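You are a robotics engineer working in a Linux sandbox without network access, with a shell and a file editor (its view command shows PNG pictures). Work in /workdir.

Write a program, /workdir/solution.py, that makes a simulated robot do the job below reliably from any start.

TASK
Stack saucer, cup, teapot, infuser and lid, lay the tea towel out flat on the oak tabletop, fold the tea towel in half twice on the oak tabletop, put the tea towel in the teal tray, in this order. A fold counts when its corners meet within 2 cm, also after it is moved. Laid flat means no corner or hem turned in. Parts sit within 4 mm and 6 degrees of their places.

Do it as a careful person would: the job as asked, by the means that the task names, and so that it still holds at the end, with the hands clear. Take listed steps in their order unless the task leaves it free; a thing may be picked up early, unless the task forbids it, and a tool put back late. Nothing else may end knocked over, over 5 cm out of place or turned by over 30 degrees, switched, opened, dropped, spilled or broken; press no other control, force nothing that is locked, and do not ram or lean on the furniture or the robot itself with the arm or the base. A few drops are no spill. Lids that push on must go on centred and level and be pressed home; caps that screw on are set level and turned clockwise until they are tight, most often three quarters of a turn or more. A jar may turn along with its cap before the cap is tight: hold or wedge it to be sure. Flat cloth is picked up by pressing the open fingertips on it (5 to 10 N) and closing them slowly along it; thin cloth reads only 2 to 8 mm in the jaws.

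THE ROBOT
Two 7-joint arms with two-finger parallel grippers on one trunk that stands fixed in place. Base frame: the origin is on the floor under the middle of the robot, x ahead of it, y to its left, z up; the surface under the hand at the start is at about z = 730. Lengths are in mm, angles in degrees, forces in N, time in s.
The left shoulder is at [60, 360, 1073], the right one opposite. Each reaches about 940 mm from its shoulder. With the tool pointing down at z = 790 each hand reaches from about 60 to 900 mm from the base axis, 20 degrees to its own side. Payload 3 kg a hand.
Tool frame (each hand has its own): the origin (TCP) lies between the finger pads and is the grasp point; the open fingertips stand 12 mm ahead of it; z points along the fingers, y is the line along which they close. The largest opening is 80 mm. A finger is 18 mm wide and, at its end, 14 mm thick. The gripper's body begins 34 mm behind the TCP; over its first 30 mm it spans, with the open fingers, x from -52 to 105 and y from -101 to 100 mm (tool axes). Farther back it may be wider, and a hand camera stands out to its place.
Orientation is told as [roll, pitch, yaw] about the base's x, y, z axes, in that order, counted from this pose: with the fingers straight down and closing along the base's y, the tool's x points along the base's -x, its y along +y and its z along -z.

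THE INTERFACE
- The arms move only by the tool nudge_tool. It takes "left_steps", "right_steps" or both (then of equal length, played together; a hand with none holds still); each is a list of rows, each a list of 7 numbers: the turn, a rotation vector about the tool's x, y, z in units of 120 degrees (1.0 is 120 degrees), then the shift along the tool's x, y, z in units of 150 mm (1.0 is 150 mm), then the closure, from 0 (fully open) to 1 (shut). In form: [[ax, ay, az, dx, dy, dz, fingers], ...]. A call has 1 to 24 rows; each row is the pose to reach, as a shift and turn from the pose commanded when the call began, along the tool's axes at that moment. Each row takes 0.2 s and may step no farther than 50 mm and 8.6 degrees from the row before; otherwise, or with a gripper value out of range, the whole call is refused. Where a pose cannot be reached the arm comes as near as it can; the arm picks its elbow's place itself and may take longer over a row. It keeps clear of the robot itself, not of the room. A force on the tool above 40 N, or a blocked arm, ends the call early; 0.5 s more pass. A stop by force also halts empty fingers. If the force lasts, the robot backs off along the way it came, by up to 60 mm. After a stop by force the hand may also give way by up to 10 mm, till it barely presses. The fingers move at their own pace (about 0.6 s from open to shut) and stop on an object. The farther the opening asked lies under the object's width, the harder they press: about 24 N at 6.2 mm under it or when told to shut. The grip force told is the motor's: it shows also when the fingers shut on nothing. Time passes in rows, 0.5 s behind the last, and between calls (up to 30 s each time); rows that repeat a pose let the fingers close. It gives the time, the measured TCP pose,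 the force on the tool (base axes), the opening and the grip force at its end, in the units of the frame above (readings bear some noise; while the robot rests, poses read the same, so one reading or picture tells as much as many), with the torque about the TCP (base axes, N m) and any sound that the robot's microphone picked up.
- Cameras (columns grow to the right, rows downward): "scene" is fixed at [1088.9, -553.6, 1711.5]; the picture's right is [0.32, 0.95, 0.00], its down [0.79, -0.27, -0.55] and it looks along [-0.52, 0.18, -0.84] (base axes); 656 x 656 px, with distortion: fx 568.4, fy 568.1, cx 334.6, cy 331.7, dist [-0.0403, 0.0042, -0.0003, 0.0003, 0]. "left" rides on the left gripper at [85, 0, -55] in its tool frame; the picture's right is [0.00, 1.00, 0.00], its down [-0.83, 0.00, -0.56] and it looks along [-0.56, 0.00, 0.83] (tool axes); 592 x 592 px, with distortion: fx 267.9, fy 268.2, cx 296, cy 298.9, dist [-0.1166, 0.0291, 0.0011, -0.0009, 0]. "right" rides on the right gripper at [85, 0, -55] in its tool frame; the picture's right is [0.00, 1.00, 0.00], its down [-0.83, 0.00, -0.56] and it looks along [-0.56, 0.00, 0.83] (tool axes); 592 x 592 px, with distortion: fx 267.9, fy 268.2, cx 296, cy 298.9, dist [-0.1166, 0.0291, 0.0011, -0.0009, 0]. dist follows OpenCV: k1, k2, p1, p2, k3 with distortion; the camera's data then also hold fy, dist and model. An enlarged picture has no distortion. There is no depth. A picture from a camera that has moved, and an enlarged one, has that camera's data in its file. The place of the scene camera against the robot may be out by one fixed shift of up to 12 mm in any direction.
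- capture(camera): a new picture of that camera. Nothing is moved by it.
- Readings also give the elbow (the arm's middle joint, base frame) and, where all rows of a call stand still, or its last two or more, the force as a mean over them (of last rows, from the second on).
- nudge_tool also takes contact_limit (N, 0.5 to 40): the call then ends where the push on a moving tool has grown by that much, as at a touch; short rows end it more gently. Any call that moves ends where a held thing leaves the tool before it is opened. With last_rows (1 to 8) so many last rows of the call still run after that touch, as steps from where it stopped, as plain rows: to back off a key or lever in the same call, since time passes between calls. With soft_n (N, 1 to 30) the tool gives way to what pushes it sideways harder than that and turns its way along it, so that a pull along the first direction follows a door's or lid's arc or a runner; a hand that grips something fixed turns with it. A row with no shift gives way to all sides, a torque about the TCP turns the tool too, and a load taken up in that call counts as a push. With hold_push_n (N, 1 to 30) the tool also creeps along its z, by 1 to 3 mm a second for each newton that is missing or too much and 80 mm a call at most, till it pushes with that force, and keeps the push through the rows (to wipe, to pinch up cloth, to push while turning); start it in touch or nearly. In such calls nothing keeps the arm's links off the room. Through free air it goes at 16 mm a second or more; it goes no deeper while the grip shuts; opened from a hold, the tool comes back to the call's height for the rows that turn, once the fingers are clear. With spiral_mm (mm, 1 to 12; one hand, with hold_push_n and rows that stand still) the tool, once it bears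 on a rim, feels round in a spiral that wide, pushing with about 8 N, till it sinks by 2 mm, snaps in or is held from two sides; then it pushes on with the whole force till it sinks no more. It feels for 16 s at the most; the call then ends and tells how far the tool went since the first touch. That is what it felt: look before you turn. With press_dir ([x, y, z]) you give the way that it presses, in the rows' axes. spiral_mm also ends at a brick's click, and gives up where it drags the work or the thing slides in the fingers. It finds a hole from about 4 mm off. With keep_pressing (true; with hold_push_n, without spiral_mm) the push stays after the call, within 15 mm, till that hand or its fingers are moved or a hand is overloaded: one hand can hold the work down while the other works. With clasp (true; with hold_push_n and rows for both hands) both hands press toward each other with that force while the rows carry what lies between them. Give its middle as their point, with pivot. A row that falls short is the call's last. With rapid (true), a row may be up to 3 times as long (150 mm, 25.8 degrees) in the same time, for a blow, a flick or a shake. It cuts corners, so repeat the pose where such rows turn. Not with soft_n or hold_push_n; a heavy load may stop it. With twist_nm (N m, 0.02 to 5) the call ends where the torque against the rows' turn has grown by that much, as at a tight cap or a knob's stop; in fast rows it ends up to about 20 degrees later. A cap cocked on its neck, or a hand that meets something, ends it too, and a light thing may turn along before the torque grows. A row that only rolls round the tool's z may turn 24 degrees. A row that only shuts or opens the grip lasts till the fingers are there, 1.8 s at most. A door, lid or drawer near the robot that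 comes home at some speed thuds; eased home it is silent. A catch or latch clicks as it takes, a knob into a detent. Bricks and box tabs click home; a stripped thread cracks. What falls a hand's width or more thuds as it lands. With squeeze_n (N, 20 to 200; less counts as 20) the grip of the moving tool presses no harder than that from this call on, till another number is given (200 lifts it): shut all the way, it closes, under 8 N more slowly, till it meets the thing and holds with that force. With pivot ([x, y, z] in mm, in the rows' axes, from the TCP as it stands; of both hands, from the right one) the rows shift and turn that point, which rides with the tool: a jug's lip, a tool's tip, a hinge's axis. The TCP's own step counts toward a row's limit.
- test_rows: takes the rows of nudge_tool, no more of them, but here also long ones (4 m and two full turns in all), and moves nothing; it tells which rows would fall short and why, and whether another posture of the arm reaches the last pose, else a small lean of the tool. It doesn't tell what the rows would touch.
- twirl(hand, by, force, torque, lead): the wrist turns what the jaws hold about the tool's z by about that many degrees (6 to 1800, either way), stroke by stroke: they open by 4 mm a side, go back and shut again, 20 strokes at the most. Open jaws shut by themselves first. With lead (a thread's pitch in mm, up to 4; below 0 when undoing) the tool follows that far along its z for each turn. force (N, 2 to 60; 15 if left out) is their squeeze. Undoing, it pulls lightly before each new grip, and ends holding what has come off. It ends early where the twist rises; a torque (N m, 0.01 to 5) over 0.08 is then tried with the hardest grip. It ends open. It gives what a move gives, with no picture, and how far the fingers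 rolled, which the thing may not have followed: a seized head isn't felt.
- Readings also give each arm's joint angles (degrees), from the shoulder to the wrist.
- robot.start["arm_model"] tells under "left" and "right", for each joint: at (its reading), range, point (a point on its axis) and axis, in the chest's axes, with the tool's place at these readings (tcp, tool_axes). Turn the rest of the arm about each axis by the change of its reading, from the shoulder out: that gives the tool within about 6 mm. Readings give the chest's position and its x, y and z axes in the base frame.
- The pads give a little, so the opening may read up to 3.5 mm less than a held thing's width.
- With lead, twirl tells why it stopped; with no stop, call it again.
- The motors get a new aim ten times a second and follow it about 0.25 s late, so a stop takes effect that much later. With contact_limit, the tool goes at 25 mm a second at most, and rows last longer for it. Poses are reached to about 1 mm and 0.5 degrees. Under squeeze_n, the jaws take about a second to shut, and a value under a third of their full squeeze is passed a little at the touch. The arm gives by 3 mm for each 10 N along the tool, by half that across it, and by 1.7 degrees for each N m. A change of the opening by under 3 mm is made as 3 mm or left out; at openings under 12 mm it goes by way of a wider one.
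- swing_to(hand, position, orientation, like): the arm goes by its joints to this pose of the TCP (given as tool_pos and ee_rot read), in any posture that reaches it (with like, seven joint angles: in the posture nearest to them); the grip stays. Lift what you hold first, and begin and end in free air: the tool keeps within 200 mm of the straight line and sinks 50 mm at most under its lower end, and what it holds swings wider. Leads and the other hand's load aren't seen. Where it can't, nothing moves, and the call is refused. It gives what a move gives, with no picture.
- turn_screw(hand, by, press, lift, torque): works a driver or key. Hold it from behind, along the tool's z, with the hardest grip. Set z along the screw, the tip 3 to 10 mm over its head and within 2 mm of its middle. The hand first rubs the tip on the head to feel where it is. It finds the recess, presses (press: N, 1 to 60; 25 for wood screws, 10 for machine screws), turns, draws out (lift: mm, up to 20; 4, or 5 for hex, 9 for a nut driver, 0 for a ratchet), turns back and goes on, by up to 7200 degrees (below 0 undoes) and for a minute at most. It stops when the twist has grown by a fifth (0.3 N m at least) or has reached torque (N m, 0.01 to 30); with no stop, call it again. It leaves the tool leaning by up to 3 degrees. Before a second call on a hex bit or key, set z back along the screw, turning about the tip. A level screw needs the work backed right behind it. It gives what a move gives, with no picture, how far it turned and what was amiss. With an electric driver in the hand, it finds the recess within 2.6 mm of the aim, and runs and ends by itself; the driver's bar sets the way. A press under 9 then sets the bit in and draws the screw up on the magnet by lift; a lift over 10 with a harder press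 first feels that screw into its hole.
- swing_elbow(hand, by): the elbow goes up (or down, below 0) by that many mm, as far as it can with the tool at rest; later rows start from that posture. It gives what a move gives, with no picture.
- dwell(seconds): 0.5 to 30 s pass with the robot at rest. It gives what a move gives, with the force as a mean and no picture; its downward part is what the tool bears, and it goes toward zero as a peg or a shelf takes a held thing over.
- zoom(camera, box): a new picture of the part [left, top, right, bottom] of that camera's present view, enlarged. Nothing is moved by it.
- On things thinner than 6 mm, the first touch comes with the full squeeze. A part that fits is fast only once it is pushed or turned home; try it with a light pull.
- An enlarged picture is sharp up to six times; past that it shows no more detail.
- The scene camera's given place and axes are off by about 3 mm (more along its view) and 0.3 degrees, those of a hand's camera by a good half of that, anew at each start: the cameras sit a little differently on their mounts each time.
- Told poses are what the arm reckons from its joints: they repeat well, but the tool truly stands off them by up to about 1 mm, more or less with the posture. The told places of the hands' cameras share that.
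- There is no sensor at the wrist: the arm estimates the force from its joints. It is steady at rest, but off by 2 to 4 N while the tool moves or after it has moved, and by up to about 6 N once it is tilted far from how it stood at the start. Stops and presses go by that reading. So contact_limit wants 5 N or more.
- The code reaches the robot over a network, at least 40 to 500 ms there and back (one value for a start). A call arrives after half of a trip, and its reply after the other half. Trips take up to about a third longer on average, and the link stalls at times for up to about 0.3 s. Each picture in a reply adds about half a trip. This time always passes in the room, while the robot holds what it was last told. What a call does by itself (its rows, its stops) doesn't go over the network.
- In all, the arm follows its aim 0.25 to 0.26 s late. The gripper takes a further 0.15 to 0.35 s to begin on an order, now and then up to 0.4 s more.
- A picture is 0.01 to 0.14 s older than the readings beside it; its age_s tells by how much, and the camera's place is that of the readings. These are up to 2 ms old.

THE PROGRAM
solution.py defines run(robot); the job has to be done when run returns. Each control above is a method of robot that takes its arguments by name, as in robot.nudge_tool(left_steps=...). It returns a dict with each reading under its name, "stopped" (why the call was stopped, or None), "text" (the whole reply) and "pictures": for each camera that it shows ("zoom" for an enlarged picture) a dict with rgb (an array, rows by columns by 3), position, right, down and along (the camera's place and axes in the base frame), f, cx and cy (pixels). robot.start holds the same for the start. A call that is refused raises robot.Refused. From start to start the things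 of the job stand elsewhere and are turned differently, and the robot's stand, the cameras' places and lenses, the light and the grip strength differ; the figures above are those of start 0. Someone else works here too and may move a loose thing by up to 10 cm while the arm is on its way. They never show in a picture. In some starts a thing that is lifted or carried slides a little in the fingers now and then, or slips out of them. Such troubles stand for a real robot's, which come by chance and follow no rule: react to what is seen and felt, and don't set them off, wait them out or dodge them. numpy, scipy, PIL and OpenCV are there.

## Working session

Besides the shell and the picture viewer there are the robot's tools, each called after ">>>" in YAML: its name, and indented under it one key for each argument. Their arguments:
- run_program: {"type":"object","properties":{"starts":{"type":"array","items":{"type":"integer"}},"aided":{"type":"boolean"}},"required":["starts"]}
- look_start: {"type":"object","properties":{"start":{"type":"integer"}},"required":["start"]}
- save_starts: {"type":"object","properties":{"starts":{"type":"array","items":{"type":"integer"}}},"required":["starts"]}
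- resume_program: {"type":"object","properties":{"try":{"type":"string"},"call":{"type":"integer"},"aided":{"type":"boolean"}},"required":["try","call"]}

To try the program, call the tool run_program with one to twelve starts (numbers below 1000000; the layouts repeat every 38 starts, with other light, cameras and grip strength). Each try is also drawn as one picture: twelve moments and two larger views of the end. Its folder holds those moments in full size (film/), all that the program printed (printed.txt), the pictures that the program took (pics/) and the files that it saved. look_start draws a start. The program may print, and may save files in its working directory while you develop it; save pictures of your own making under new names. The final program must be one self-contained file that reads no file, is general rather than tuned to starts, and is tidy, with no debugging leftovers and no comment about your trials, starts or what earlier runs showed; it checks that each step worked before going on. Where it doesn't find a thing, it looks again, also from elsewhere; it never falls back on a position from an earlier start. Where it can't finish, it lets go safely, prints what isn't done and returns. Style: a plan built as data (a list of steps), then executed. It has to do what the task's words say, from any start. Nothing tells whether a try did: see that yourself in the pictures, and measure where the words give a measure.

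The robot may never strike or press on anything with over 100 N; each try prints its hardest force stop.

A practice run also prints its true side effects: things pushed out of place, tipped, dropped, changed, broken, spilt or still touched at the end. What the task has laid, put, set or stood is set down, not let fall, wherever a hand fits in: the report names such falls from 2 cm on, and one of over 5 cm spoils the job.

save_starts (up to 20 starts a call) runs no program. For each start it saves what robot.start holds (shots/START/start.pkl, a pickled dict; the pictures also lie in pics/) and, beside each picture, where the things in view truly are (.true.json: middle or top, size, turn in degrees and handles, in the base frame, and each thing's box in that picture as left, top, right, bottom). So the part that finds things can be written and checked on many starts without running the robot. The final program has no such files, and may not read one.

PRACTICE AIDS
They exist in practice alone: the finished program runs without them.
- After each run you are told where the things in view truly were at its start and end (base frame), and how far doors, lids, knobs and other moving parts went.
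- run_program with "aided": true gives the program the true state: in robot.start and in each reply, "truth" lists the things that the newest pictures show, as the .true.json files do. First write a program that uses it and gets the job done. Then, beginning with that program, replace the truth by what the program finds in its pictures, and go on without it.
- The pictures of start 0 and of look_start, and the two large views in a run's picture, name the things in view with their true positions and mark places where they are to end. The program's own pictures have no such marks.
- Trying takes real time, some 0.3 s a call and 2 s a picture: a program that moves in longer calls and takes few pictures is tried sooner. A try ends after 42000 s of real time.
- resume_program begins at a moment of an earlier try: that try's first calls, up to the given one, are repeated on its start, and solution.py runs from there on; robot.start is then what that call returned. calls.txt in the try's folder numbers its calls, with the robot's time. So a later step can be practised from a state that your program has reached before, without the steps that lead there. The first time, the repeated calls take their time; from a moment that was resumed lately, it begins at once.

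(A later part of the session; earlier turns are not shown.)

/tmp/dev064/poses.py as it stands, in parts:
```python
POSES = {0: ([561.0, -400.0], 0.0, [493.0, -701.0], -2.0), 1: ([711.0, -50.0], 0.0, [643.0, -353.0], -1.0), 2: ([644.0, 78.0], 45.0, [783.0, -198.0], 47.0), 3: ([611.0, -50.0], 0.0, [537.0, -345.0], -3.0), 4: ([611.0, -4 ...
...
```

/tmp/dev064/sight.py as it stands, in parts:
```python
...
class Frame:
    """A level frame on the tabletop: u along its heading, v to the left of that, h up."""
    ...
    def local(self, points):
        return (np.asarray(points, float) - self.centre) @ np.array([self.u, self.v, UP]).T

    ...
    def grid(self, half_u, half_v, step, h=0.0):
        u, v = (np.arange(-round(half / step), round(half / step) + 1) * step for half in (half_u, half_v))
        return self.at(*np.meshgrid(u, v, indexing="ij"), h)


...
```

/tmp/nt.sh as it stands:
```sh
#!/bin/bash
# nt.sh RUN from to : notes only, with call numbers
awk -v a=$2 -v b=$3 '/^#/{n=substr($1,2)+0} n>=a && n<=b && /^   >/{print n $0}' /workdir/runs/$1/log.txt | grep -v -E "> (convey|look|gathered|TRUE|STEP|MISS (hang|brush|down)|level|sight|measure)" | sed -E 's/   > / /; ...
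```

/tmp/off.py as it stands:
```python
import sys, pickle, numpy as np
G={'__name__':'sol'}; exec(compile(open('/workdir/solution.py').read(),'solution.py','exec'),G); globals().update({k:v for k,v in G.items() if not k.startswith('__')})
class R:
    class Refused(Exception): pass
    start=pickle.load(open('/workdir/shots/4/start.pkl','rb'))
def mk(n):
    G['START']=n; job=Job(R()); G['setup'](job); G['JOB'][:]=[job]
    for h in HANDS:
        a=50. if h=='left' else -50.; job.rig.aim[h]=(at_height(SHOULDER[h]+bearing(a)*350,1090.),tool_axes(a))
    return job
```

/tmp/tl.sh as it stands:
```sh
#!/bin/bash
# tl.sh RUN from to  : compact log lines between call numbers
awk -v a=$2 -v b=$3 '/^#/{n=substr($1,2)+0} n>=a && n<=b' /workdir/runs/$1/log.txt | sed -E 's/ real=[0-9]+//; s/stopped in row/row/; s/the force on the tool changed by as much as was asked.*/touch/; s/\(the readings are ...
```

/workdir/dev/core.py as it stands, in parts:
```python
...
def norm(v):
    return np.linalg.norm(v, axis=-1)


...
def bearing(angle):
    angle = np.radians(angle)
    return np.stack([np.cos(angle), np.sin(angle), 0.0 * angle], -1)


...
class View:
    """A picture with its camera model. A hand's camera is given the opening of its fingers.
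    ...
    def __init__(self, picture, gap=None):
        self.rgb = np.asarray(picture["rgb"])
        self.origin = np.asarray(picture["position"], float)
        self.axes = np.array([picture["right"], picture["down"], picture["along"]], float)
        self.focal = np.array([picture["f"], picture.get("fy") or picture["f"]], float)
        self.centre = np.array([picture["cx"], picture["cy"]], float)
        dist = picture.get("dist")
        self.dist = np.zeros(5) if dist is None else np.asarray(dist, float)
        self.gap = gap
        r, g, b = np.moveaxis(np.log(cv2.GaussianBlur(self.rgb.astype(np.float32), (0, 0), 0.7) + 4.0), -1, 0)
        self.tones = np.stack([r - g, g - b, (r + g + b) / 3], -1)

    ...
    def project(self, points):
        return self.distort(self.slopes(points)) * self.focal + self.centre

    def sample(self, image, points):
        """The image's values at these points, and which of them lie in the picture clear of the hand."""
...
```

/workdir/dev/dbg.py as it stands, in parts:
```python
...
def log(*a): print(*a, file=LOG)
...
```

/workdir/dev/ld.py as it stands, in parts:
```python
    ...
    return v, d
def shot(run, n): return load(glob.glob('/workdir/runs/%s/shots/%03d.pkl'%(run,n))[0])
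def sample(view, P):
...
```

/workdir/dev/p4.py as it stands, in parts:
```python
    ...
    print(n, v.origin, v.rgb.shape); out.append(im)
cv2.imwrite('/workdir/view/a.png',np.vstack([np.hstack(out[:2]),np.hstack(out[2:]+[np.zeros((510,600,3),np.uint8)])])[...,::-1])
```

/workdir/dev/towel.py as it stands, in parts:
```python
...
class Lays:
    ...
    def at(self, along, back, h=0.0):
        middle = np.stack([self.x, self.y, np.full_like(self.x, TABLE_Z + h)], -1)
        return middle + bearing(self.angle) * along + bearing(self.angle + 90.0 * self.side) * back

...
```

```bash
cd /workdir; cat > /tmp/fo.py <<'E'
import re,glob,sys,pickle,numpy as np
def load(d,n):
    x=pickle.load(open('%s/shots/%03d.pkl'%(d,n),'rb')); return np.array(x['truth']['tea towel']['own_corners'],float),[np.array(x['reading'][h+'_tool_pos']) for h in('left','right')],x['reading']
res={1:[],2:[]}
for d in sorted(sum([glob.glob('/workdir/runs/%s_start*'%r) for r in sys.argv[1:]],[])):
    n=0; cur=None
    for l in open(d+'/log.txt'):
        if l.startswith('#'): n=int(l.split()[0][1:])
        if l.startswith('   > STEP'): k=2 if 'again' in l else 1; cur=None
        m=re.match(r'   > MISS (\w+) (\S+)',l)
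        if not m: continue
        L=np.array(eval(m[2]),float)
        if m[1]=='pinched':
            C,H,rd=load(d,n); lead=L[:,0]>0
            on=C[lead].mean(0)-C[~lead].mean(0); on[2]=0; on/=np.linalg.norm(on)
            cur=dict(lead=lead,off=(C.mean(0)-(H[0]+H[1])/2)@on*2,w=(rd['left_width'],rd['right_width']),n=n,fl=[round(x) for x in (rd['left_finger_force'],rd['right_finger_force'])])
        elif cur and m[1]=='hang': cur['hang']=L[~cur['lead'],2].mean()-L[cur['lead'],2].mean()
        elif cur and m[1] in('down','fold'):
            cur[m[1]]=L[cur['lead'],0].mean()-L[~cur['lead'],0].mean()
            if m[1]=='fold' and abs(cur['fold'])<60:
                b,t=L[cur['lead']],L[~cur['lead']]
                res[k].append('%s:%d lead+%.0f hang+%.0f | short down %.0f fold %.0f B%s T%s w%s'%(d[-3:],cur['n'],cur['off'],cur['hang'],cur['down'],cur['fold'],sorted(b[:,0].astype(int).tolist()),sorted(t[:,0].astype(int).tolist()),cur['w'])); cur=None
for k in res: print('FOLD',k); print('\n'.join(res[k]))
E
python /tmp/fo.py 069
```

```text
FOLD 1
571:237 lead+4 hang+-1 | short down 7 fold 7 B[1, 6] T[-4, -3] w(3.6, 3.1)
571:738 lead+3 hang+-0 | short down 6 fold 6 B[2, 3] T[-3, -3] w(3.3, 3.6)
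573:349 lead+2 hang+-2 | short down 8 fold 9 B[2, 7] T[-5, -4] w(3.4, 3.2)
573:576 lead+2 hang+-1 | short down 7 fold 7 B[0, 7] T[-4, -3] w(3.6, 3.6)
573:799 lead+2 hang+-2 | short down 5 fold 4 B[0, 5] T[-2, -2] w(3.2, 3.2)
575:788 lead+15 hang+14 | short down -12 fold -11 B[-6, -5] T[-2, 13] w(3.2, 3.2)
577:280 lead+1 hang+1 | short down 4 fold 4 B[0, 4] T[-2, -1] w(3.4, 3.4)
577:510 lead+2 hang+-2 | short down 5 fold 4 B[2, 2] T[-3, -2] w(3.4, 3.4)
577:715 lead+2 hang+0 | short down 4 fold 4 B[1, 3] T[-2, -1] w(3.0, 3.4)
578:603 lead+4 hang+-0 | short down 3 fold 3 B[0, 3] T[-2, -1] w(3.6, 3.6)
579:221 lead+-0 hang+-2 | short down 6 fold 6 B[2, 5] T[-3, -3] w(3.0, 3.4)
579:561 lead+-0 hang+-1 | short down 9 fold 9 B[-1, 10] T[-7, -2] w(3.0, 3.4)
579:766 lead+0 hang+-1 | short down 6 fold 7 B[-1, 8] T[-6, -1] w(3.0, 3.8)
582:394 lead+-0 hang+-2 | short down 6 fold 6 B[1, 5] T[-5, -1] w(3.1, 3.1)
582:636 lead+2 hang+-0 | short down 5 fold 7 B[3, 4] T[-5, -2] w(3.1, 3.5)
596:478 lead+3 hang+0 | short down 5 fold 5 B[2, 3] T[-4, -1] w(3.5, 3.1)
596:818 lead+0 hang+-4 | short down 6 fold 7 B[1, 6] T[-4, -3] w(3.1, 3.1)
FOLD 2
571:325 lead+3 hang+1 | short down 8 fold 10 B[0, 10] T[-7, -3] w(6.2, 3.0)
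573:377 lead+1 hang+4 | short down 13 fold 13 B[4, 9] T[-7, -6] w(4.6, 4.1)
573:663 lead+1 hang+1 | short down 10 fold 11 B[-3, 14] T[-7, -4] w(3.0, 3.5)
577:308 lead+-1 hang+4 | short down 14 fold 12 B[-5, 17] T[-11, 0] w(3.4, 4.6)
577:538 lead+1 hang+-0 | short down 10 fold 10 B[-1, 10] T[-6, -4] w(4.6, 5.3)
577:744 lead+1 hang+2 | short down 8 fold 9 B[2, 7] T[-8, -1] w(3.8, 4.6)
579:263 lead+2 hang+0 | short down 10 fold 10 B[-2, 11] T[-5, -5] w(3.8, 3.4)
579:851 lead+8 hang+2 | short down 10 fold 9 B[-2, 11] T[-6, -3] w(6.1, 3.8)
582:665 lead+1 hang+-3 | short down 12 fold 12 B[-2, 14] T[-7, -5] w(3.9, 4.3)
596:537 lead+1 hang+-4 | short down 21 fold 20 B[4, 16] T[-12, -8] w(5.5, 3.1)
596:849 lead+-7 hang+-2 | short down 16 fold 18 B[8, 10] T[-10, -8] w(3.5, 3.1)
```

```bash
cd /workdir; bash /tmp/tl.sh 069_start579 251 263 210 | grep -v "^>choose"; grep -n "allowance" solution.py
```

```text
#251 swing_elbow   right hand out of reach,approached as far as the arm can: row 1
#252 test_rows   left hand would fall short: row 6 (row 6: the arm would meet the other arm; short by 29.0 mm and 2.0 degrees; no clear posture reaches the last pose from here)
#253 test_rows   left hand would fall short: row 7 (row 7: the arm would meet the other arm; short by 28.0 mm and 2.0 degrees; no clear posture reaches the last pose from here)
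#254 test_rows   left hand would fall short: row 6 (row 6: the arm would meet the other arm; short by 13.0 mm and 2.0 degrees; no clear posture reaches the last pose from here)
#255 test_rows   left hand would fall short: row 7 (row 7: the arm would meet the other arm; short by 13.0 mm and 0.0 degrees; no clear posture reaches the last pose from here)
#257 L[5] [707.6,41.0,805.0] [0.3,0.3,-135.2] F[1.9,-1.5,1.9] w53.6/0 R[5] [592.8,-70.9,804.8] [0.2,-9.7,44.6] F[1.0,-0.7,0.6] w53.6/0 t=451.6 
#258 L[4] [707.7,40.8,749.6] [0.3,0.2,-135.2] F[2.5,-0.1,1.9] w53.6/0 R[4] [592.9,-70.6,749.9] [0.2,-9.8,44.5] F[1.2,-0.2,0.4] w53.6/0 t=453.1 
#259 L[14] [709.4,41.3,744.3] [0.2,0.2,-135.2] F[-1.51,1.35,13.75] w20.1/2 q[-11,77,56,75,-67,62,-81] R[14] [594.7,-69.7,746.1] [-0.1,-10.2,44.5] F[-0.7,-0.64,14.64] w19.8/1 q[-122,-46,154,113,56,23,-56] t=457.
>gathered TRUE[[-161,97,2],[-161,-143,3],[-156,-140,1],[-153,101,1]] 0.46
#260 L[2] [708.2,41.5,745.0] [0.1,0.2,-135.2] F[1.4,1.4,0.6] w19.8/0 R[2] [593.6,-70.3,747.4] [0.1,-9.9,44.5] F[0.7,-0.1,0.8] w19.4/0 t=458.4 
#261 L[1] [708.3,41.4,745.3] [0.1,0.2,-135.2] F[1.38,1.57,0.63] w19.8/0 R[1] [593.7,-70.2,747.7] [0.1,-9.9,44.5] F[0.65,-0.14,0.66] w19.4/1 t=459.4 
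#262 L[4] [708.3,41.4,745.5] [0.1,0.2,-135.2] F[1.35,1.43,0.65] w3.8/42 R[4] [593.7,-69.9,748.1] [0.2,-9.9,44.4] F[0.74,-0.12,0.75] w3.4/43 t=461.7 
>pinch 1.50 ((3.80 42.30) (3.40 43.20)) TRUE[[-161,99,1],[-162,-138,2],[-156,-138,1],[-154,104,1]] 0.45
#263 zoom scene 
>MISS pinched [[-117,-3,1],[120,-3,2],[119,2,1],[-122,4,1]] f1 [8,6] max 241 top 23 w [3.8,3.4] t 461.7
2214:    The half that comes to lie below takes the longer way round the bend, so the pinch leaves it an allowance.
2220:    allowance: float
2347:        poses = {hand: (p + back * way.allowance, axes) for hand, (p, axes) in poses.items()}
```

```bash
cd /workdir; python - <<'E'
s=open('/tmp/fo.py').read()
s=s.replace("            cur=dict(lead=lead,","            import os; pn=max(int(f[:3]) for f in os.listdir(d+'/shots') if f.endswith('pkl') and int(f[:3])<n); C0=load(d,pn)[0]\n            cur=dict(pre=[((C0.mean(0)-h)@on*2).round(1) for h in H],lead=lead,")
s=s.replace("'%s:%d lead+","'%s:%d pre%s lead+").replace("cur['n'],cur['off']","cur['n'],[int(x) for x in cur['pre']],cur['off']")
open('/tmp/fo.py','w').write(s)
E
python /tmp/fo.py 069 | cut -c1-75
```

```text
FOLD 1
571:237 pre[6, 9] lead+4 hang+-1 | short down 7 fold 7 B[1, 6] T[-4, -3] w(
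571:738 pre[2, 5] lead+3 hang+-0 | short down 6 fold 6 B[2, 3] T[-3, -3] w(
573:349 pre[-1, 6] lead+2 hang+-2 | short down 8 fold 9 B[2, 7] T[-5, -4] w
573:576 pre[9, -4] lead+2 hang+-1 | short down 7 fold 7 B[0, 7] T[-4, -3] w
573:799 pre[9, -4] lead+2 hang+-2 | short down 5 fold 4 B[0, 5] T[-2, -2] w
575:788 pre[23, -2] lead+15 hang+14 | short down -12 fold -11 B[-6, -5] T[-
577:280 pre[2, 3] lead+1 hang+1 | short down 4 fold 4 B[0, 4] T[-2, -1] w(3
577:510 pre[6, 7] lead+2 hang+-2 | short down 5 fold 4 B[2, 2] T[-3, -2] w(
577:715 pre[-5, 8] lead+2 hang+0 | short down 4 fold 4 B[1, 3] T[-2, -1] w(
578:603 pre[10, -1] lead+4 hang+-0 | short down 3 fold 3 B[0, 3] T[-2, -1] 
579:221 pre[-4, 4] lead+-0 hang+-2 | short down 6 fold 6 B[2, 5] T[-3, -3] 
579:561 pre[1, -2] lead+-0 hang+-1 | short down 9 fold 9 B[-1, 10] T[-7, -2
579:766 pre[7, -1] lead+0 hang+-1 | short down 6 fold 7 B[-1, 8] T[-6, -1] 
582:394 pre[0, 1] lead+-0 hang+-2 | short down 6 fold 6 B[1, 5] T[-5, -1] w
582:636 pre[3, 2] lead+2 hang+-0 | short down 5 fold 7 B[3, 4] T[-5, -2] w(
596:478 pre[7, 1] lead+3 hang+0 | short down 5 fold 5 B[2, 3] T[-4, -1] w(3
596:818 pre[2, 2] lead+0 hang+-4 | short down 6 fold 7 B[1, 6] T[-4, -3] w(
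FOLD 2
571:325 pre[0, 3] lead+3 hang+1 | short down 8 fold 10 B[0, 10] T[-7, -3] w
573:377 pre[4, 3] lead+1 hang+4 | short down 13 fold 13 B[4, 9] T[-7, -6] w
573:663 pre[9, 6] lead+1 hang+1 | short down 10 fold 11 B[-3, 14] T[-7, -4]
577:308 pre[3, 0] lead+-1 hang+4 | short down 14 fold 12 B[-5, 17] T[-11, 0
577:538 pre[5, 2] lead+1 hang+-0 | short down 10 fold 10 B[-1, 10] T[-6, -4
577:744 pre[8, 7] lead+1 hang+2 | short down 8 fold 9 B[2, 7] T[-8, -1] w(3
579:263 pre[6, 8] lead+2 hang+0 | short down 10 fold 10 B[-2, 11] T[-5, -5]
579:851 pre[27, 12] lead+8 hang+2 | short down 10 fold 9 B[-2, 11] T[-6, -3
582:665 pre[4, 6] lead+1 hang+-3 | short down 12 fold 12 B[-2, 14] T[-7, -5
596:537 pre[8, 10] lead+1 hang+-4 | short down 21 fold 20 B[4, 16] T[-12, -
596:849 pre[14, 12] lead+-7 hang+-2 | short down 16 fold 18 B[8, 10] T[-10,
```

```bash
cd /workdir; for s in 570 571 572 573 574 575 577 578 579 582 596 602; do echo "== $s"; awk '/^#/{n=substr($1,2)+0} /> (share|edge|crown [lr]:)/{print n, $0}' runs/069_start$s/log.txt | sed -E 's/   > //; s/TRUE.*\]\]//; s/\.[0-9]+//g; s/sides\S+//; s/@[0-9]+//g; s/ +/ /g; s/edge l:(c.) r:(c.) (\S+) (\S+) .*/\1\2 \3 \4/; s/^[0-9]+ crown l:(c.) r:(c.) (\S+) (\S+)/[\1\2 \3 \4]/; s/share ([0-9]+).*/=\1;/; s/^[0-9]+ (c.c.)/\1/; s/None -?0/-/' | paste -sd' ' | cut -c1-520; done
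```

```text
== 570
[c1c3 left -1] c1c0 left -0 192 =270; [c0c2 left -1] c0c1 left -0 280 =40; c0c1 left 150 288 =275; [c0c2 left -1] c0c1 left -0 397 =130; c0c1 left 150 405 =275; [c0c2 left -1] c0c1 left -0 520 =275; [c0c2 left -1] c0c1 left -0 629 =160; c0c1 left 150 638 =260; [c0c2 left -1] c0c1 left -0 758 =255;
== 571
[c1c3 left -1] c1c0 left -0 207 =280; [c1c3 left -1] c1c0 left -0 706 =270;
== 572
[c3c1 left -1] c3c2 left -0 204 =10; c3c2 left 150 211 =40; c3c2 left -300 219 =40; [c3c1 left 1] c3c2 left 0 279 =270; c3c2 - 313 =270; c3c2 - 361 =270; [c0c2 right 1] c3c2 right -0 428 =275; c3c2 - 467 =270; [c0c2 right 1] c3c2 right -0 534 =200; c3c2 right 150 542 =270; [c3c1 right 1] c0c1 right -0 668 =0; c0c1 right 150 676 =0; c0c1 right -300 685 =0;
== 573
[c1c3 left -1] c1c1 left -0 [c1c3 left 1] [c1c3 right 1] c2c3 right -0 317 =270; [c0c2 left -1] c0c1 left -0 537 =225; c0c1 left 150 544 =265; [c2c0 left -1] c2c3 left -0 768 =275;
== 574
[c1c3 left -1] c1c0 left -0 272 =275; [c1c3 left -1] c1c0 left -0 377 =275; [c0c2 left -1] c0c1 left -0 442 =275; [c3c1 left -1] c3c2 left -0 539 =35; c3c2 left 150 548 =25; c3c2 left -300 558 =35; [c3c1 left 1] c3c2 left 0 644 =275; [c3c1 left -1] c3c2 left -0 729 =0; c3c2 left 150 738 =0; c3c2 left -300 749 =0; [c3c1 left 1]
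== 575
[c1c3 left -1] c1c0 left -0 198 =0; c1c0 left 150 207 =0; c1c0 left -300 217 =0; [c1c3 left 1] c1c0 left 0 287 =265; [c0c2 left -1] c0c1 left -0 411 =235; c0c1 left 150 420 =255; [c0c2 left -1] c0c1 left -0 530 =280; [c0c2 left -1] c0c1 left -0 624 =265; [c1c3 left -1] c1c0 left -0 756 =275;
== 577
[c3c1 left -1] [c3c1 left 1] c3c2 left 0 246 =275; [c1c3 left -1] c1c0 left -0 413 =270; c2c3 - 446 =275; c1c0 - 479 =275; [c3c1 left -1] c3c2 left -0 683 =270;
== 578
[c1c3 left -1] c1c0 left -0 234 =0; c1c0 left 150 243 =0; c1c0 left -300 252 =0; [c1c3 left 1] c1c0 left 0 299 =235; [c2c0 left -1] c2c3 left -0 [c2c0 left 1] [c2c0 left -1] c2c3 left -0 549 =195; c2c3 left 150 564 =270; [c1c3 left -1] c1c0 left -0 781 =265; [c2c0 left -1] [c2c0 left 1] [c2c0 left -1] c2c3 left -0 958 =270;
== 579
[c3c1 right 1] c0c1 right -0 184 =270; [c2c0 left -1] c2c3 left -0 359 =235; c2c3 left 150 368 =260; [c0c2 left -1] c0c1 left -0 492 =260; c0c1 - 531 =250; [c0c2 left -1] c0c1 left -0 732 =260; [c2c0 left -1] c2c3 left -0 925 =200;
== 582
[c3c1 left -1] c3c2 left -0 241 =45; c3c2 left 150 248 =50; c3c2 left -300 257 =110; [c3c1 left 1] [c3c1 right 1] c0c1 right -0 360 =275; [c3c1 left -1] [c3c1 left 1] c3c2 left 0 605 =275; [c1c3 left -1] [c1c3 left 1]
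== 596
[c3c1 left -1] c3c2 left -0 211 =0; c3c2 left 150 218 =0; c3c2 left -300 226 =0; [c3c1 right -1] [c3c1 left -1] [c3c1 right -1] c0c1 right 0 411 =275; c3c2 - 446 =275; [c1c3 left -1] [c1c3 right -1] [c1c3 left -1] c1c0 left -0 785 =270;
== 602
[c3c1 left -1] c3c2 left -0 199 =75; c3c2 left 150 207 =180; c3c2 left -300 215 =155; [c3c1 left 1] [c3c1 left -1] [c3c1 left 1] [c3c1 left -1] [c3c1 left 1]
```

```bash
cd /workdir; cat > /tmp/sc.py <<'E'
# crops of scene pictures round the true towel: sc.py cols size half RUN:N ...
import sys,pickle,cv2,numpy as np
cols,size,half=map(int,sys.argv[1:4]); ims=[]
for a in sys.argv[4:]:
    run,n=a.split(':'); f='/workdir/runs/%s/shots/%03d'%(run,int(n)); im=cv2.imread(f+'.png'); d=pickle.load(open(f+'.pkl','rb')); p=d['pic']
    def pr(x):
        l=np.array([p['right'],p['down'],p['along']])@(np.array(x,float)-p['position']); return l[:2]/l[2]*p['f']+[p['cx'],p['cy']]
    C=d['truth']['tea towel']['own_corners']; c=pr(d['truth']['tea towel']['centre']).astype(int)
    im=cv2.copyMakeBorder(im,400,400,400,400,0)[c[1]-half+400:c[1]+half+400,c[0]-half+400:c[0]+half+400]
    im=cv2.resize(im,(size,size),interpolation=cv2.INTER_CUBIC)
    for i,x in enumerate(C):
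        q=((pr(x)-c+half)*size/2/half).astype(int); cv2.putText(im,str(i),(int(q[0])-4,int(q[1])+4),0,0.45,(255,0,0),1)
    cv2.putText(im,a[-7:],(4,16),0,0.5,(0,0,255),1); ims.append(im)
ims+=[np.zeros_like(ims[0])]*(-len(ims)%cols)
cv2.imwrite('/workdir/view/a.png',np.vstack([np.hstack(ims[i:i+cols]) for i in range(0,len(ims),cols)]))
E
python /tmp/sc.py 4 330 110 069_start575:198 069_start575:207 069_start575:217 069_start578:234 069_start596:211 069_start596:218 069_start596:226 069_start572:204 069_start602:199 069_start602:207 069_start570:280 069_start582:241; bash /tmp/nt.sh 069_start575 170 218 170 | grep -v "choose\|look"
```

```text
172 air 0 1 l:c1@30 r:c3@20 sides[242,319,152,205] 
173 crown cost (4 730) (left right) 0.00
176 stretch 461 TRUE[[-166,-22,91],[-245,129,288],[-178,-183,100],[-101,-342,288]] 0.28
176 crown l:c1@23 r:c3@20 sides[260,370,257,381] left -1.0
184 tips [-99,20,0] (([-42,-127] 93) ([135,19] 130) ([113,37] 61) ([60,115] 103) ([52,222] 47) ([16,217] 22) ([-83,7] 95)) TRUE[[-83,6,2],[7,201,66],[-42,-129,2],[143,-14
184 reach 0 6 ((r [-50,1] 66 0))
191 pinch 0 ((3 9)) TRUE[[-68,-1,3],[8,203,65],[-61,-119,3],[144,-150,1]] 0.46
195 stretch 223 TRUE[[51,-136,399],[38,96,416],[67,-225,360],[61,-149,124]] 0.16
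195 edge l:c1@28 r:c0@29 sides[232,327,248,275] left -0 (96 148)
198 hidden 0.00
198 share 0 TRUE[[-354,-133,12],[-367,94,54],[-337,-238,-2],[-69,-186,1]] 0.51
202 stretch 221 TRUE[[46,-134,406],[39,82,439],[76,-213,350],[65,-143,128]] 0.16
202 edge l:c1@27 r:c0@25 sides[218,310,233,278] left 150 (156 148)
207 hidden 0.00
207 share 0 TRUE[[-356,-129,14],[-337,65,60],[-344,-228,-9],[-100,-152,1]] 0.47
214 stretch 246 TRUE[[58,-151,399],[72,118,427],[83,-234,370],[50,-134,145]] 0.15
214 edge l:c1@21 r:c0@26 sides[270,356,248,254] left -300 (-83 178)
217 hidden 0.00
217 share 0 TRUE[[-356,-143,17],[-332,111,51],[-353,-204,-36],[-117,-152,1]] 0.44
218 FAILED  the towel did not open on the table 394.80
```

View /workdir/view/a.png

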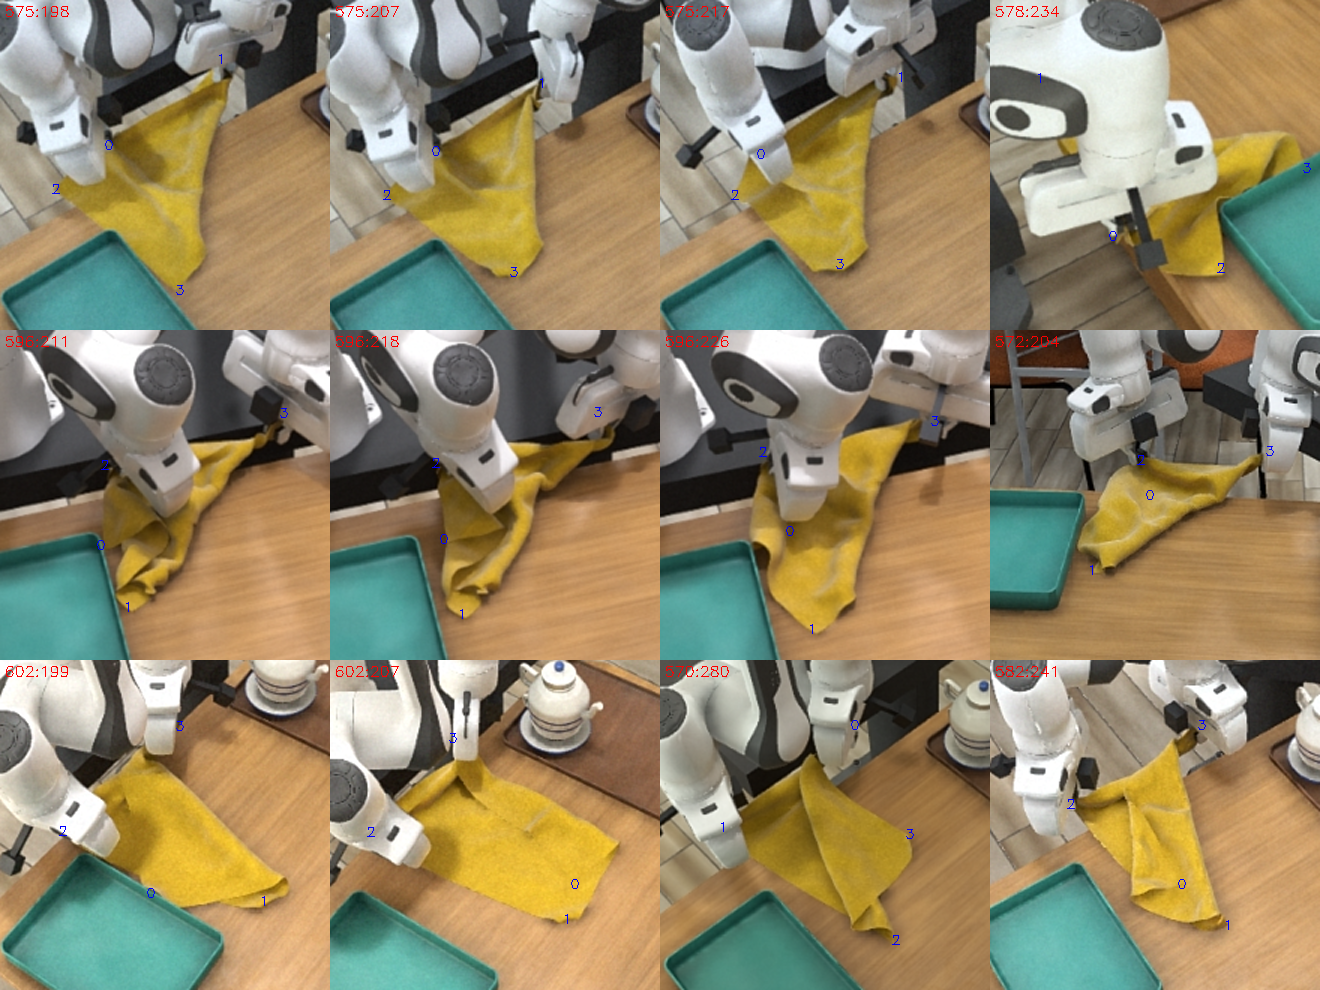

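```bash
cd /workdir; cat > /tmp/tp.py <<'E'
# top views at 'tips' notes with true corners and the pinch: tp.py RUN cols size [starts]
import sys,re,glob,pickle,cv2,numpy as np
exec(open('/tmp/off.py').read().split('class R')[0])
run,cols,size=sys.argv[1],int(sys.argv[2]),int(sys.argv[3]); want=sys.argv[4].split(','); ims=[]
for d in sorted(glob.glob('/workdir/runs/%s_start*'%run)):
    s=int(d.split('start')[1]); L=open(d+'/log.txt').read().split('\n'); n=0
    for i,l in enumerate(L):
        if l.startswith('#'): n=int(l.split()[0][1:])
        if not l.startswith('   > tips'): continue
        res='?'; pin=None
        for k in L[i+1:]:
            if k.startswith('   > reach') and pin is None: m=re.search(r'\(\((.) (\[.*?\]) (\S+)',k); pin=(eval(m[2]),float(m[3]))
            if 'FAILED' in k: res='noshow' if 'show' in k else 'other'; break
            if k.startswith('   > tips'): res='again'; break
            if k.startswith('   > share'): w=float(k.split()[2]); res='ok' if w>235 else 'twist' if w>100 else 'bad'; break
        if res not in want: continue
        x=pickle.load(open('%s/shots/%03d.pkl'%(d,n),'rb')); v=View(dict(x['pic'],rgb=cv2.imread('%s/shots/%03d.png'%(d,n))))
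        c,a=POSES[s%38][:2]; T=Frame((*c,0),a); C=np.array(x['truth']['tea towel']['own_corners'],float); F=Frame(C.mean(0),a)
        g=F.grid(240.,240.,480./size,4.); im,_=v.sample(v.rgb,g); im=np.ascontiguousarray(im[::-1,::-1])[:size,:size].copy()
        px=lambda p:tuple(int(t) for t in (size/2-F.local(p)[1]*size/480,size/2-F.local(p)[0]*size/480))
        for j in range(4): cv2.putText(im,str(j),(px(C[j])[0]-4,px(C[j])[1]+4),0,0.45,(255,0,0),1)
        if pin:
            p=T.at(*pin[0]); e=bearing(a+pin[1]+90)*35; cv2.line(im,px(p-e),px(p+e),(0,0,255),1)
        cv2.putText(im,'%d:%d %s'%(s,n,res),(4,14),0,0.45,(0,0,255),1); ims.append(im)
print(len(ims)); ims=ims[:int(sys.argv[5])] if len(sys.argv)>5 else ims
ims+=[np.zeros_like(ims[0])]*(-len(ims)%cols)
cv2.imwrite('/workdir/view/a.png',np.vstack([np.hstack(ims[i:i+cols]) for i in range(0,len(ims),cols)]))
E
python /tmp/tp.py 069 5 300 bad,noshow 25
```

```text
24
```

View /workdir/view/a.png

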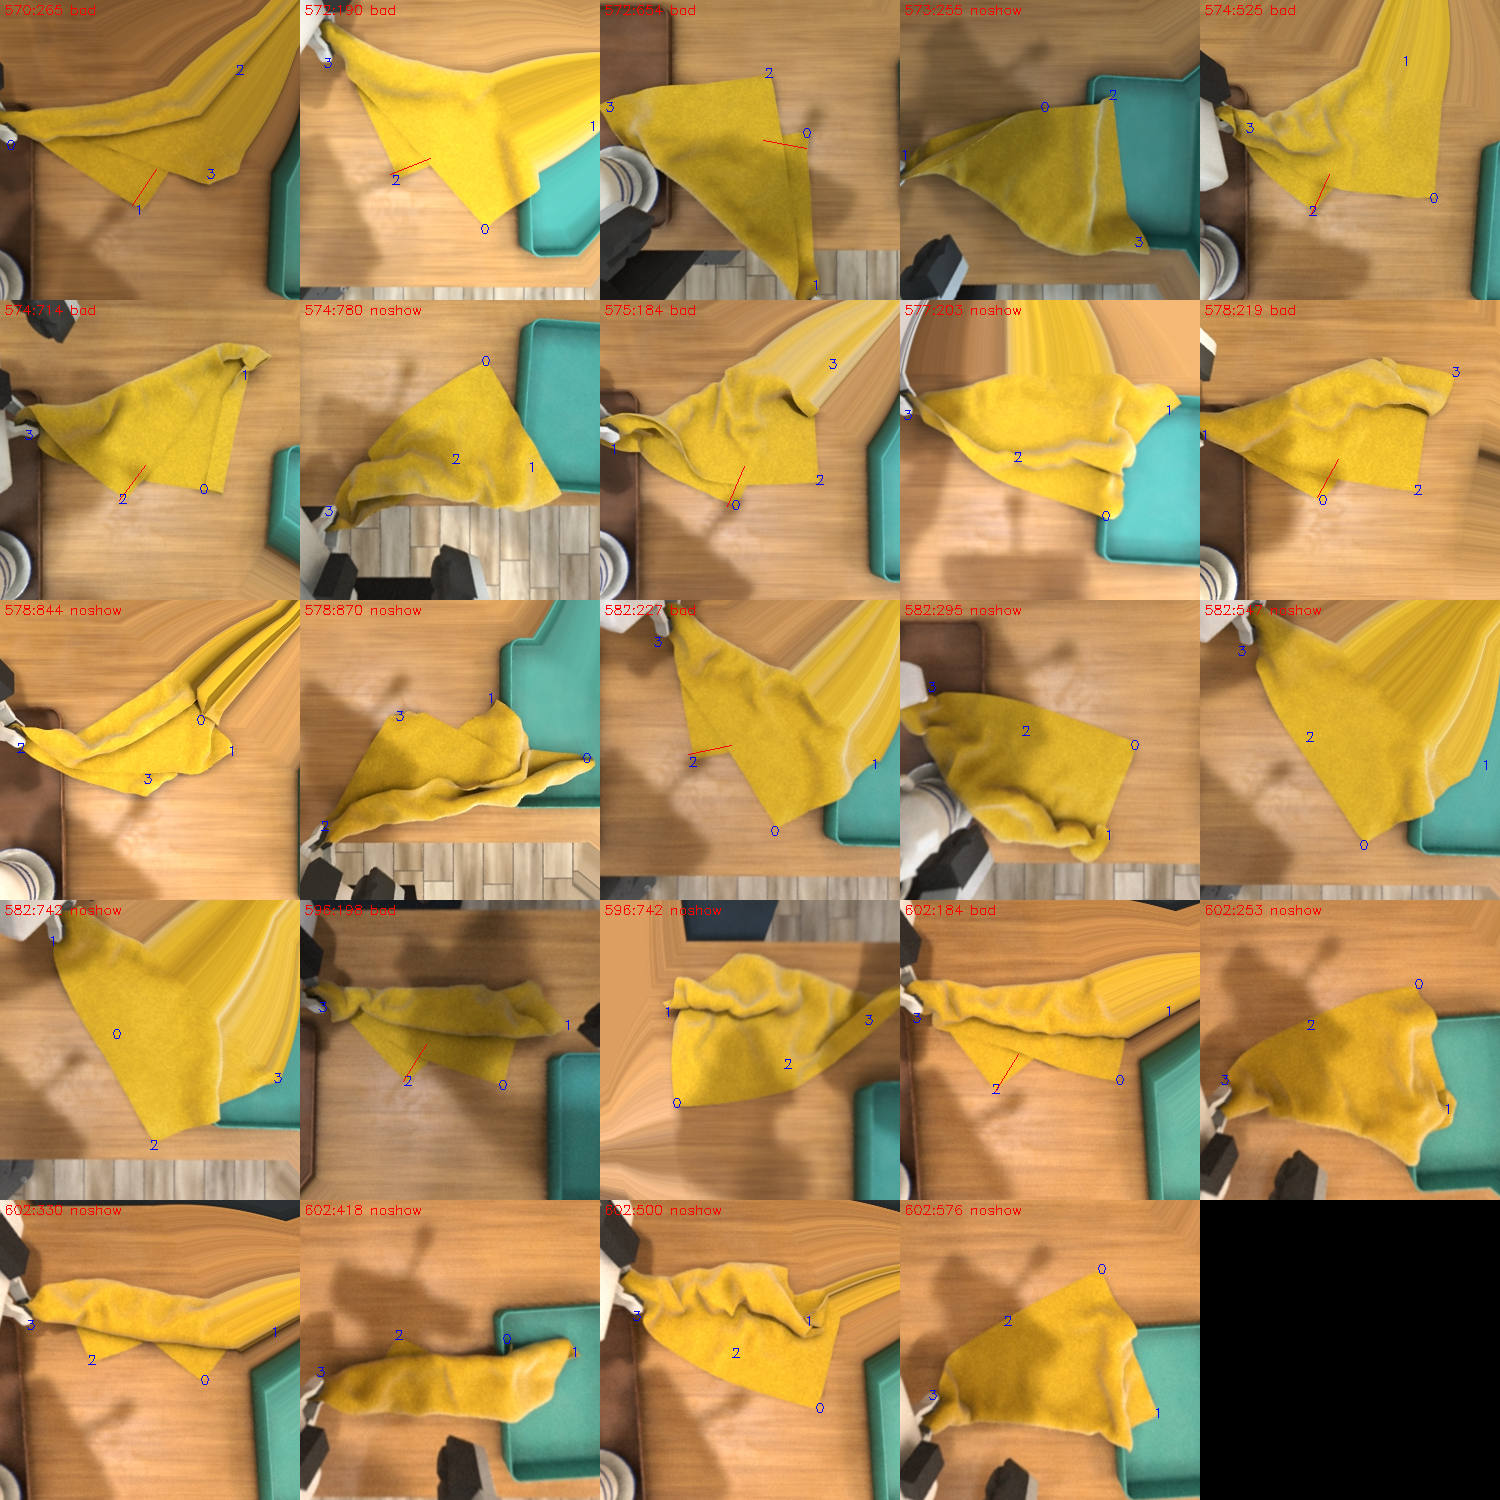

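```bash
cd /workdir; cat > /tmp/cc.py <<'E'
# close-ups of the worst corner at given calls (that and the previous capture): cc.py RUN:N ...
import sys,os,pickle,cv2,numpy as np
exec(open('/tmp/off.py').read().split('class R')[0])
ims=[]
for a in sys.argv[1:]:
    run,n=a.split(':'); d='/workdir/runs/%s/shots/'%run; ns=sorted(int(f[:3]) for f in os.listdir(d) if f.endswith('pkl') and int(f[:3])<=int(n))[-2:]; col=[]
    for k in ns:
        x=pickle.load(open(d+'%03d.pkl'%k,'rb')); v=View(dict(x['pic'],rgb=cv2.imread(d+'%03d.png'%k))); C=np.array(x['truth']['tea towel']['own_corners'],float); j=np.argmax(C[:,2])
        g=Frame(C[j],0.).grid(70.,70.,0.7,4.); im,_=v.sample(v.rgb,g); im=np.ascontiguousarray(im[::-1,::-1])[:200,:200].copy()
        q=v.project(C[j]); i=np.unravel_index(np.argmin(norm(v.project(g[::-1,::-1])-q)),g.shape[:2]); cv2.circle(im,(int(i[1]),int(i[0])),3,(255,0,0))
        cv2.putText(im,'%s c%d z%d'%(a[-7:],j,C[j,2]-730),(2,12),0,0.4,(0,0,255),1); col.append(im)
    ims.append(np.vstack(col))
cv2.imwrite('/workdir/view/a.png',np.hstack(ims))
E
python /tmp/cc.py 069_start570:213 069_start570:666 069_start574:292 069_start574:397 069_start575:441 069_start575:644 069_start578:979
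```

```text
(no output)
```

View /workdir/view/a.png

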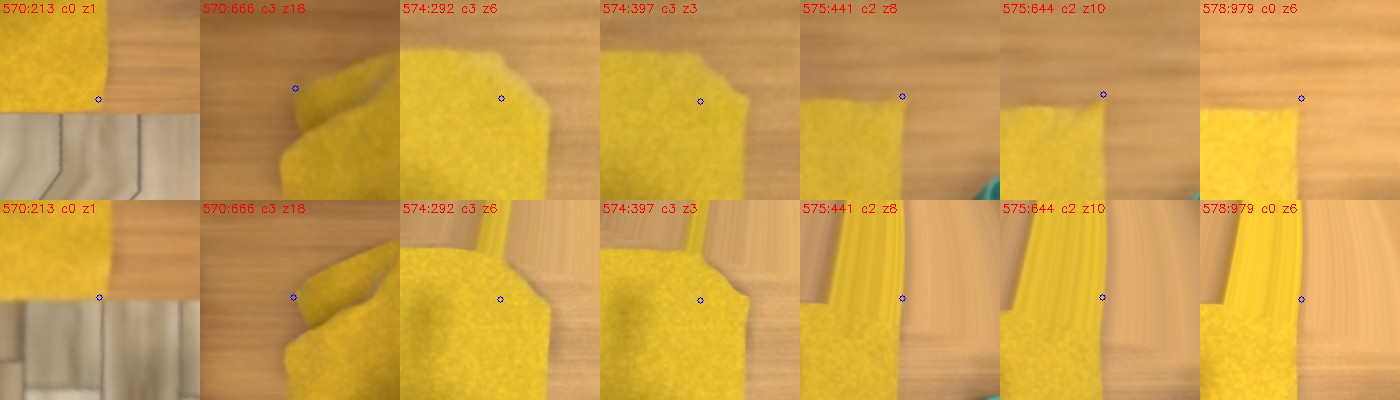

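```bash
cd /workdir; for s in 571 573 577 578 579 582 596; do awk -v s=$s '/^#/{n=substr($1,2)+0; if ($0 ~ /L\[1[3-6]\].*R\[1[3-6]\]/ && $0 ~ /,74[0-9]\.|, 74[0-9]\./) {pl=$0}} /> STEP/{st=($0 ~ /again/)} st && /> pinch/{p=$0} st && /MISS (thin|pinched)/{match(p,/\(\(.*\)\)/); w=substr(p,RSTART,RLENGTH); gsub(/\.[0-9]0\)/,")",w); gsub(/0 /," ",w); k=split(pl,a,"F\\["); split(a[2],f1,"[],]"); split(a[3],f2,"[],]"); print s":"n,$3,w,$4,"Fz",int(f1[3]),int(f2[3])}' runs/069_start$s/log.txt; done | sed -E 's/,[0-9]+\]/]/g' | cut -c1-120
```

```text
571:265 thin ((7.3 5) (2.1 25)) [[4,117],[-1,-119],[-4,-117],[0,118]] Fz 14 14
571:295 thin ((4.7 24) (2.4 25)) [[2,121],[0,-122],[-1,-121],[-1,123]] Fz 19 20
571:325 pinched ((6.2 10) (3.0 22)) [[119,-5],[-121,4],[-120,4],[121,-3]] Fz 19 20
571:768 thin ((7.0 5) (2.3 25)) [[-1,118],[4,-119],[0,-118],[-3,118]] Fz 14 15
571:798 thin ((5.1 25) (2.1 19)) [[4,113],[2,-118],[-9,-108],[3,113]] Fz 20 20
571:828 thin ((4.5 25) (2.5 23)) [[9,112],[1,-120],[-19,-104],[9,113]] Fz 15 22
573:377 pinched ((4.6 25) (4.1 24)) [[120,4],[-122,4],[-119,-2],[121,-6]] Fz 14 14
573:605 thin ((2.8 25) (2.2 28)) [[0,123],[-8,-118],[4,-139],[4,134]] Fz 14 14
573:634 thin ((3.1 19) (2.3 21)) [[0,121],[-4,-118],[1,-128],[3,126]] Fz 19 19
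573:663 pinched ((3.0 28) (3.5 27)) [[-119,2],[116,-3],[121,0],[-118,1]] Fz 21 21
573:829 thin ((3.8 25) (2.3 17)) [[8,-138],[1,129],[-7,124],[-2,-115]] Fz 14 14
573:859 thin ((4.6 23) (2.6 19)) [[6,-132],[1,129],[-7,121],[0,-118]] Fz 19 19
577:308 pinched ((3.4 23) (4.6 24)) [[-117,2],[119,0],[117,-4],[-119,2]] Fz 14 14
577:538 pinched ((4.6 25) (5.3 24)) [[123,-3],[-120,0],[-124,4],[121,0]] Fz 14 14
577:744 pinched ((3.8 23) (4.6 20)) [[-117,-1],[121,3],[118,-1],[-122,-2]] Fz 14 14
578:649 thin ((2.8 20) (2.4 17)) [[-18,-135],[23,124],[18,124],[-22,-113]] Fz 9 11
578:679 thin ((2.2 23) (0.0 16)) [[-15,-141],[18,135],[15,134],[-17,-129]] Fz 17 18
578:711 thin ((1.6 22) (0.0 18)) [[-16,-140],[17,135],[16,137],[-18,-131]] Fz 6 14
579:263 pinched ((3.8 42) (3.4 43)) [[-117,-3],[120,-3],[119,2],[-122,4]] Fz 13 14
579:589 thin ((3.0 42) (2.3 34)) [[-7,126],[-4,-115],[11,-135],[0,124]] Fz 13 13
579:616 thin ((3.8 36) (2.3 43)) [[-11,124],[0,-118],[13,-135],[-2,129]] Fz 20 20
579:644 thin ((3.8 37) (2.3 42)) [[-11,123],[1,-116],[13,-136],[-3,128]] Fz 23 23
579:794 thin ((3.0 43) (2.3 21)) [[-8,126],[-4,-115],[11,-139],[1,129]] Fz 14 15
579:823 thin ((2.7 33) (2.3 26)) [[-4,123],[-3,-120],[2,-131],[6,128]] Fz 20 20
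579:851 pinched ((6.1 28) (3.8 35)) [[-119,3],[119,-6],[120,-6],[-120,8]] Fz 23 22
582:422 thin ((2.7 22) (2.7 17)) [[-2,120],[-7,-117],[4,-134],[5,132]] Fz 14 14
582:451 thin ((10.5 21) (2.3 23)) [[3,119],[-8,-119],[-1,-128],[6,127]] Fz 19 20
582:479 pinched ((11.3 21) (13.3 22)) [[-112,0],[114,-3],[119,1],[-121,2]] Fz 23 23
582:665 pinched ((3.9 22) (4.3 21)) [[-118,3],[121,3],[118,-1],[-121,-5]] Fz 14 14
596:507 thin ((3.5 40) (2.3 40)) [[1,118],[4,-124],[-1,-115],[-4,121]] Fz 13 14
596:537 pinched ((5.5 4) (3.1 40)) [[-112,0],[117,3],[113,-2],[-119,-2]] Fz 18 19
596:849 pinched ((3.5 39) (3.1 39)) [[114,-3],[-113,-1],[-112,6],[112,-1]] Fz 5 9
```

```bash
cd /workdir; bash /tmp/tl.sh 069_start602 251 256 200 | cut -c1-200 | head -14; echo; bash /tmp/tl.sh 069_start574 558 563 300 | head -20
```

```text
#252 R[13] [538.6,-378.7,991.1] [0.3,17.3,140.3] F[-0.5,1.4,1.8] w79.7/0 q[-20,-11,19,147,-15,30,-128] t=505.3 
#253 capture right 
>tips [78.0,-75.0,0.0] (([-210.0,-234.0] 69) ([-135.0,-281.0] 112) ([-111.0,-275.0] 0) ([-155.0,-280.0] 15) ([-2.0,-247.0] 57) ([16.0,-273.0] 78) ([73.0,-240.0] 113) ([-61.0,61.0] 128) ([-130.0,69.0] 
>FAILED lay the tea towel out flat the towel's next corner did not show 505.30
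>STEP lay the tea towel out flat 505.30 1314
>FAILED lay the tea towel out flat no place was found to hang the towel 505.30
>STEP lay the tea towel out flat 505.30 1314
>FAILED lay the tea towel out flat no place was found to hang the towel 505.30
>STEP lay the tea towel out flat 505.30 1314
#255 R[21] [322.3,-612.9,1077.9] [-1.0,-2.0,-26.1] F[0.3,0.9,0.9] w79.7/0 q[-57,-35,12,151,8,62,-24] t=512.2 
#256 R[4] [284.1,-629.1,1090.1] [-0.3,-0.1,-49.9] F[0.6,1.7,1.9] w79.7/0 t=513.9 

#558 capture scene 
>hidden 0.00
>share 35.00 TRUE[[-309,-146,-9],[-61,-168,7],[-362,-129,16],[-368,72,47]] 0.4
#559 L[18] [680.3,-340.5,1152.4] [56.7,34.8,-171.5] F[5.8,-1.9,2.5] w1.8/39 q[40,66,24,31,-2,23,-152] R[18] [680.5,-532.4,1154.2] [7.0,-17.3,68.3] F[-1.5,0.3,-0.6] w3.0/39 q[-1,22,-26,79,26,90,-97] t=967.4 
>convey TRUE[[-13,-124,283],[116,-158,109],[48,-126,399],[35,71,408]] 0.16
>FAILED lay the tea towel out flat the towel did not open on the table 967.40
>STEP lay the tea towel out flat 967.40 2291
>choose hand the towel over 18.46 122.30 0 ((l [-62.0,177.0,630.0] -170) (r [22.0,-57.0,630.0] 89))
#561 L[9] [579.5,-251.6,1322.0] [36.8,19.7,-165.9] F[5.2,-5.2,2.4] w2.1/39 q[43,29,10,57,-5,53,-121] R[9] [643.3,-446.5,1324.7] [-0.9,-3.6,88.3] F[-3.1,7.9,-1.3] w3.0/39 q[8,12,-22,66,8,102,-100] t=970.1 STOP row 9 (right hand): the force on the tool passed its limit at 46 N 
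>convey TRUE[[-45,-89,452],[58,-81,284],[18,-50,567],[-71,139,576]] 0.18
>FAILED lay the tea towel out flat the hands did not get through with the towel 970.10
>STEP lay the tea towel out flat 970.10 2300
>choose hand the towel over 5.17 164.75 0 ((l [-62.0,177.0,630.0] -170) (r [22.0,-57.0,630.0] 90))
#563 L[4] [557.8,-237.2,1355.0] [33.3,17.5,-165.1] F[11.2,-14.7,2.2] w3.3/39 R[4] [636.5,-436.3,1361.9] [-3.7,-1.2,92.2] F[-8.8,14.4,-0.5] w3.3/39 t=972.0 STOP row 4 (left hand): the force on the tool passed its limit at 44 N 
>convey TRUE[[-27,-61,480],[61,-30,318],[15,-39,604],[-91,150,613]] 0.16
>FAILED lay the tea towel out flat the hands did not get through with the towel 972.00
>STEP lay the tea towel out flat 972.00 2306
```

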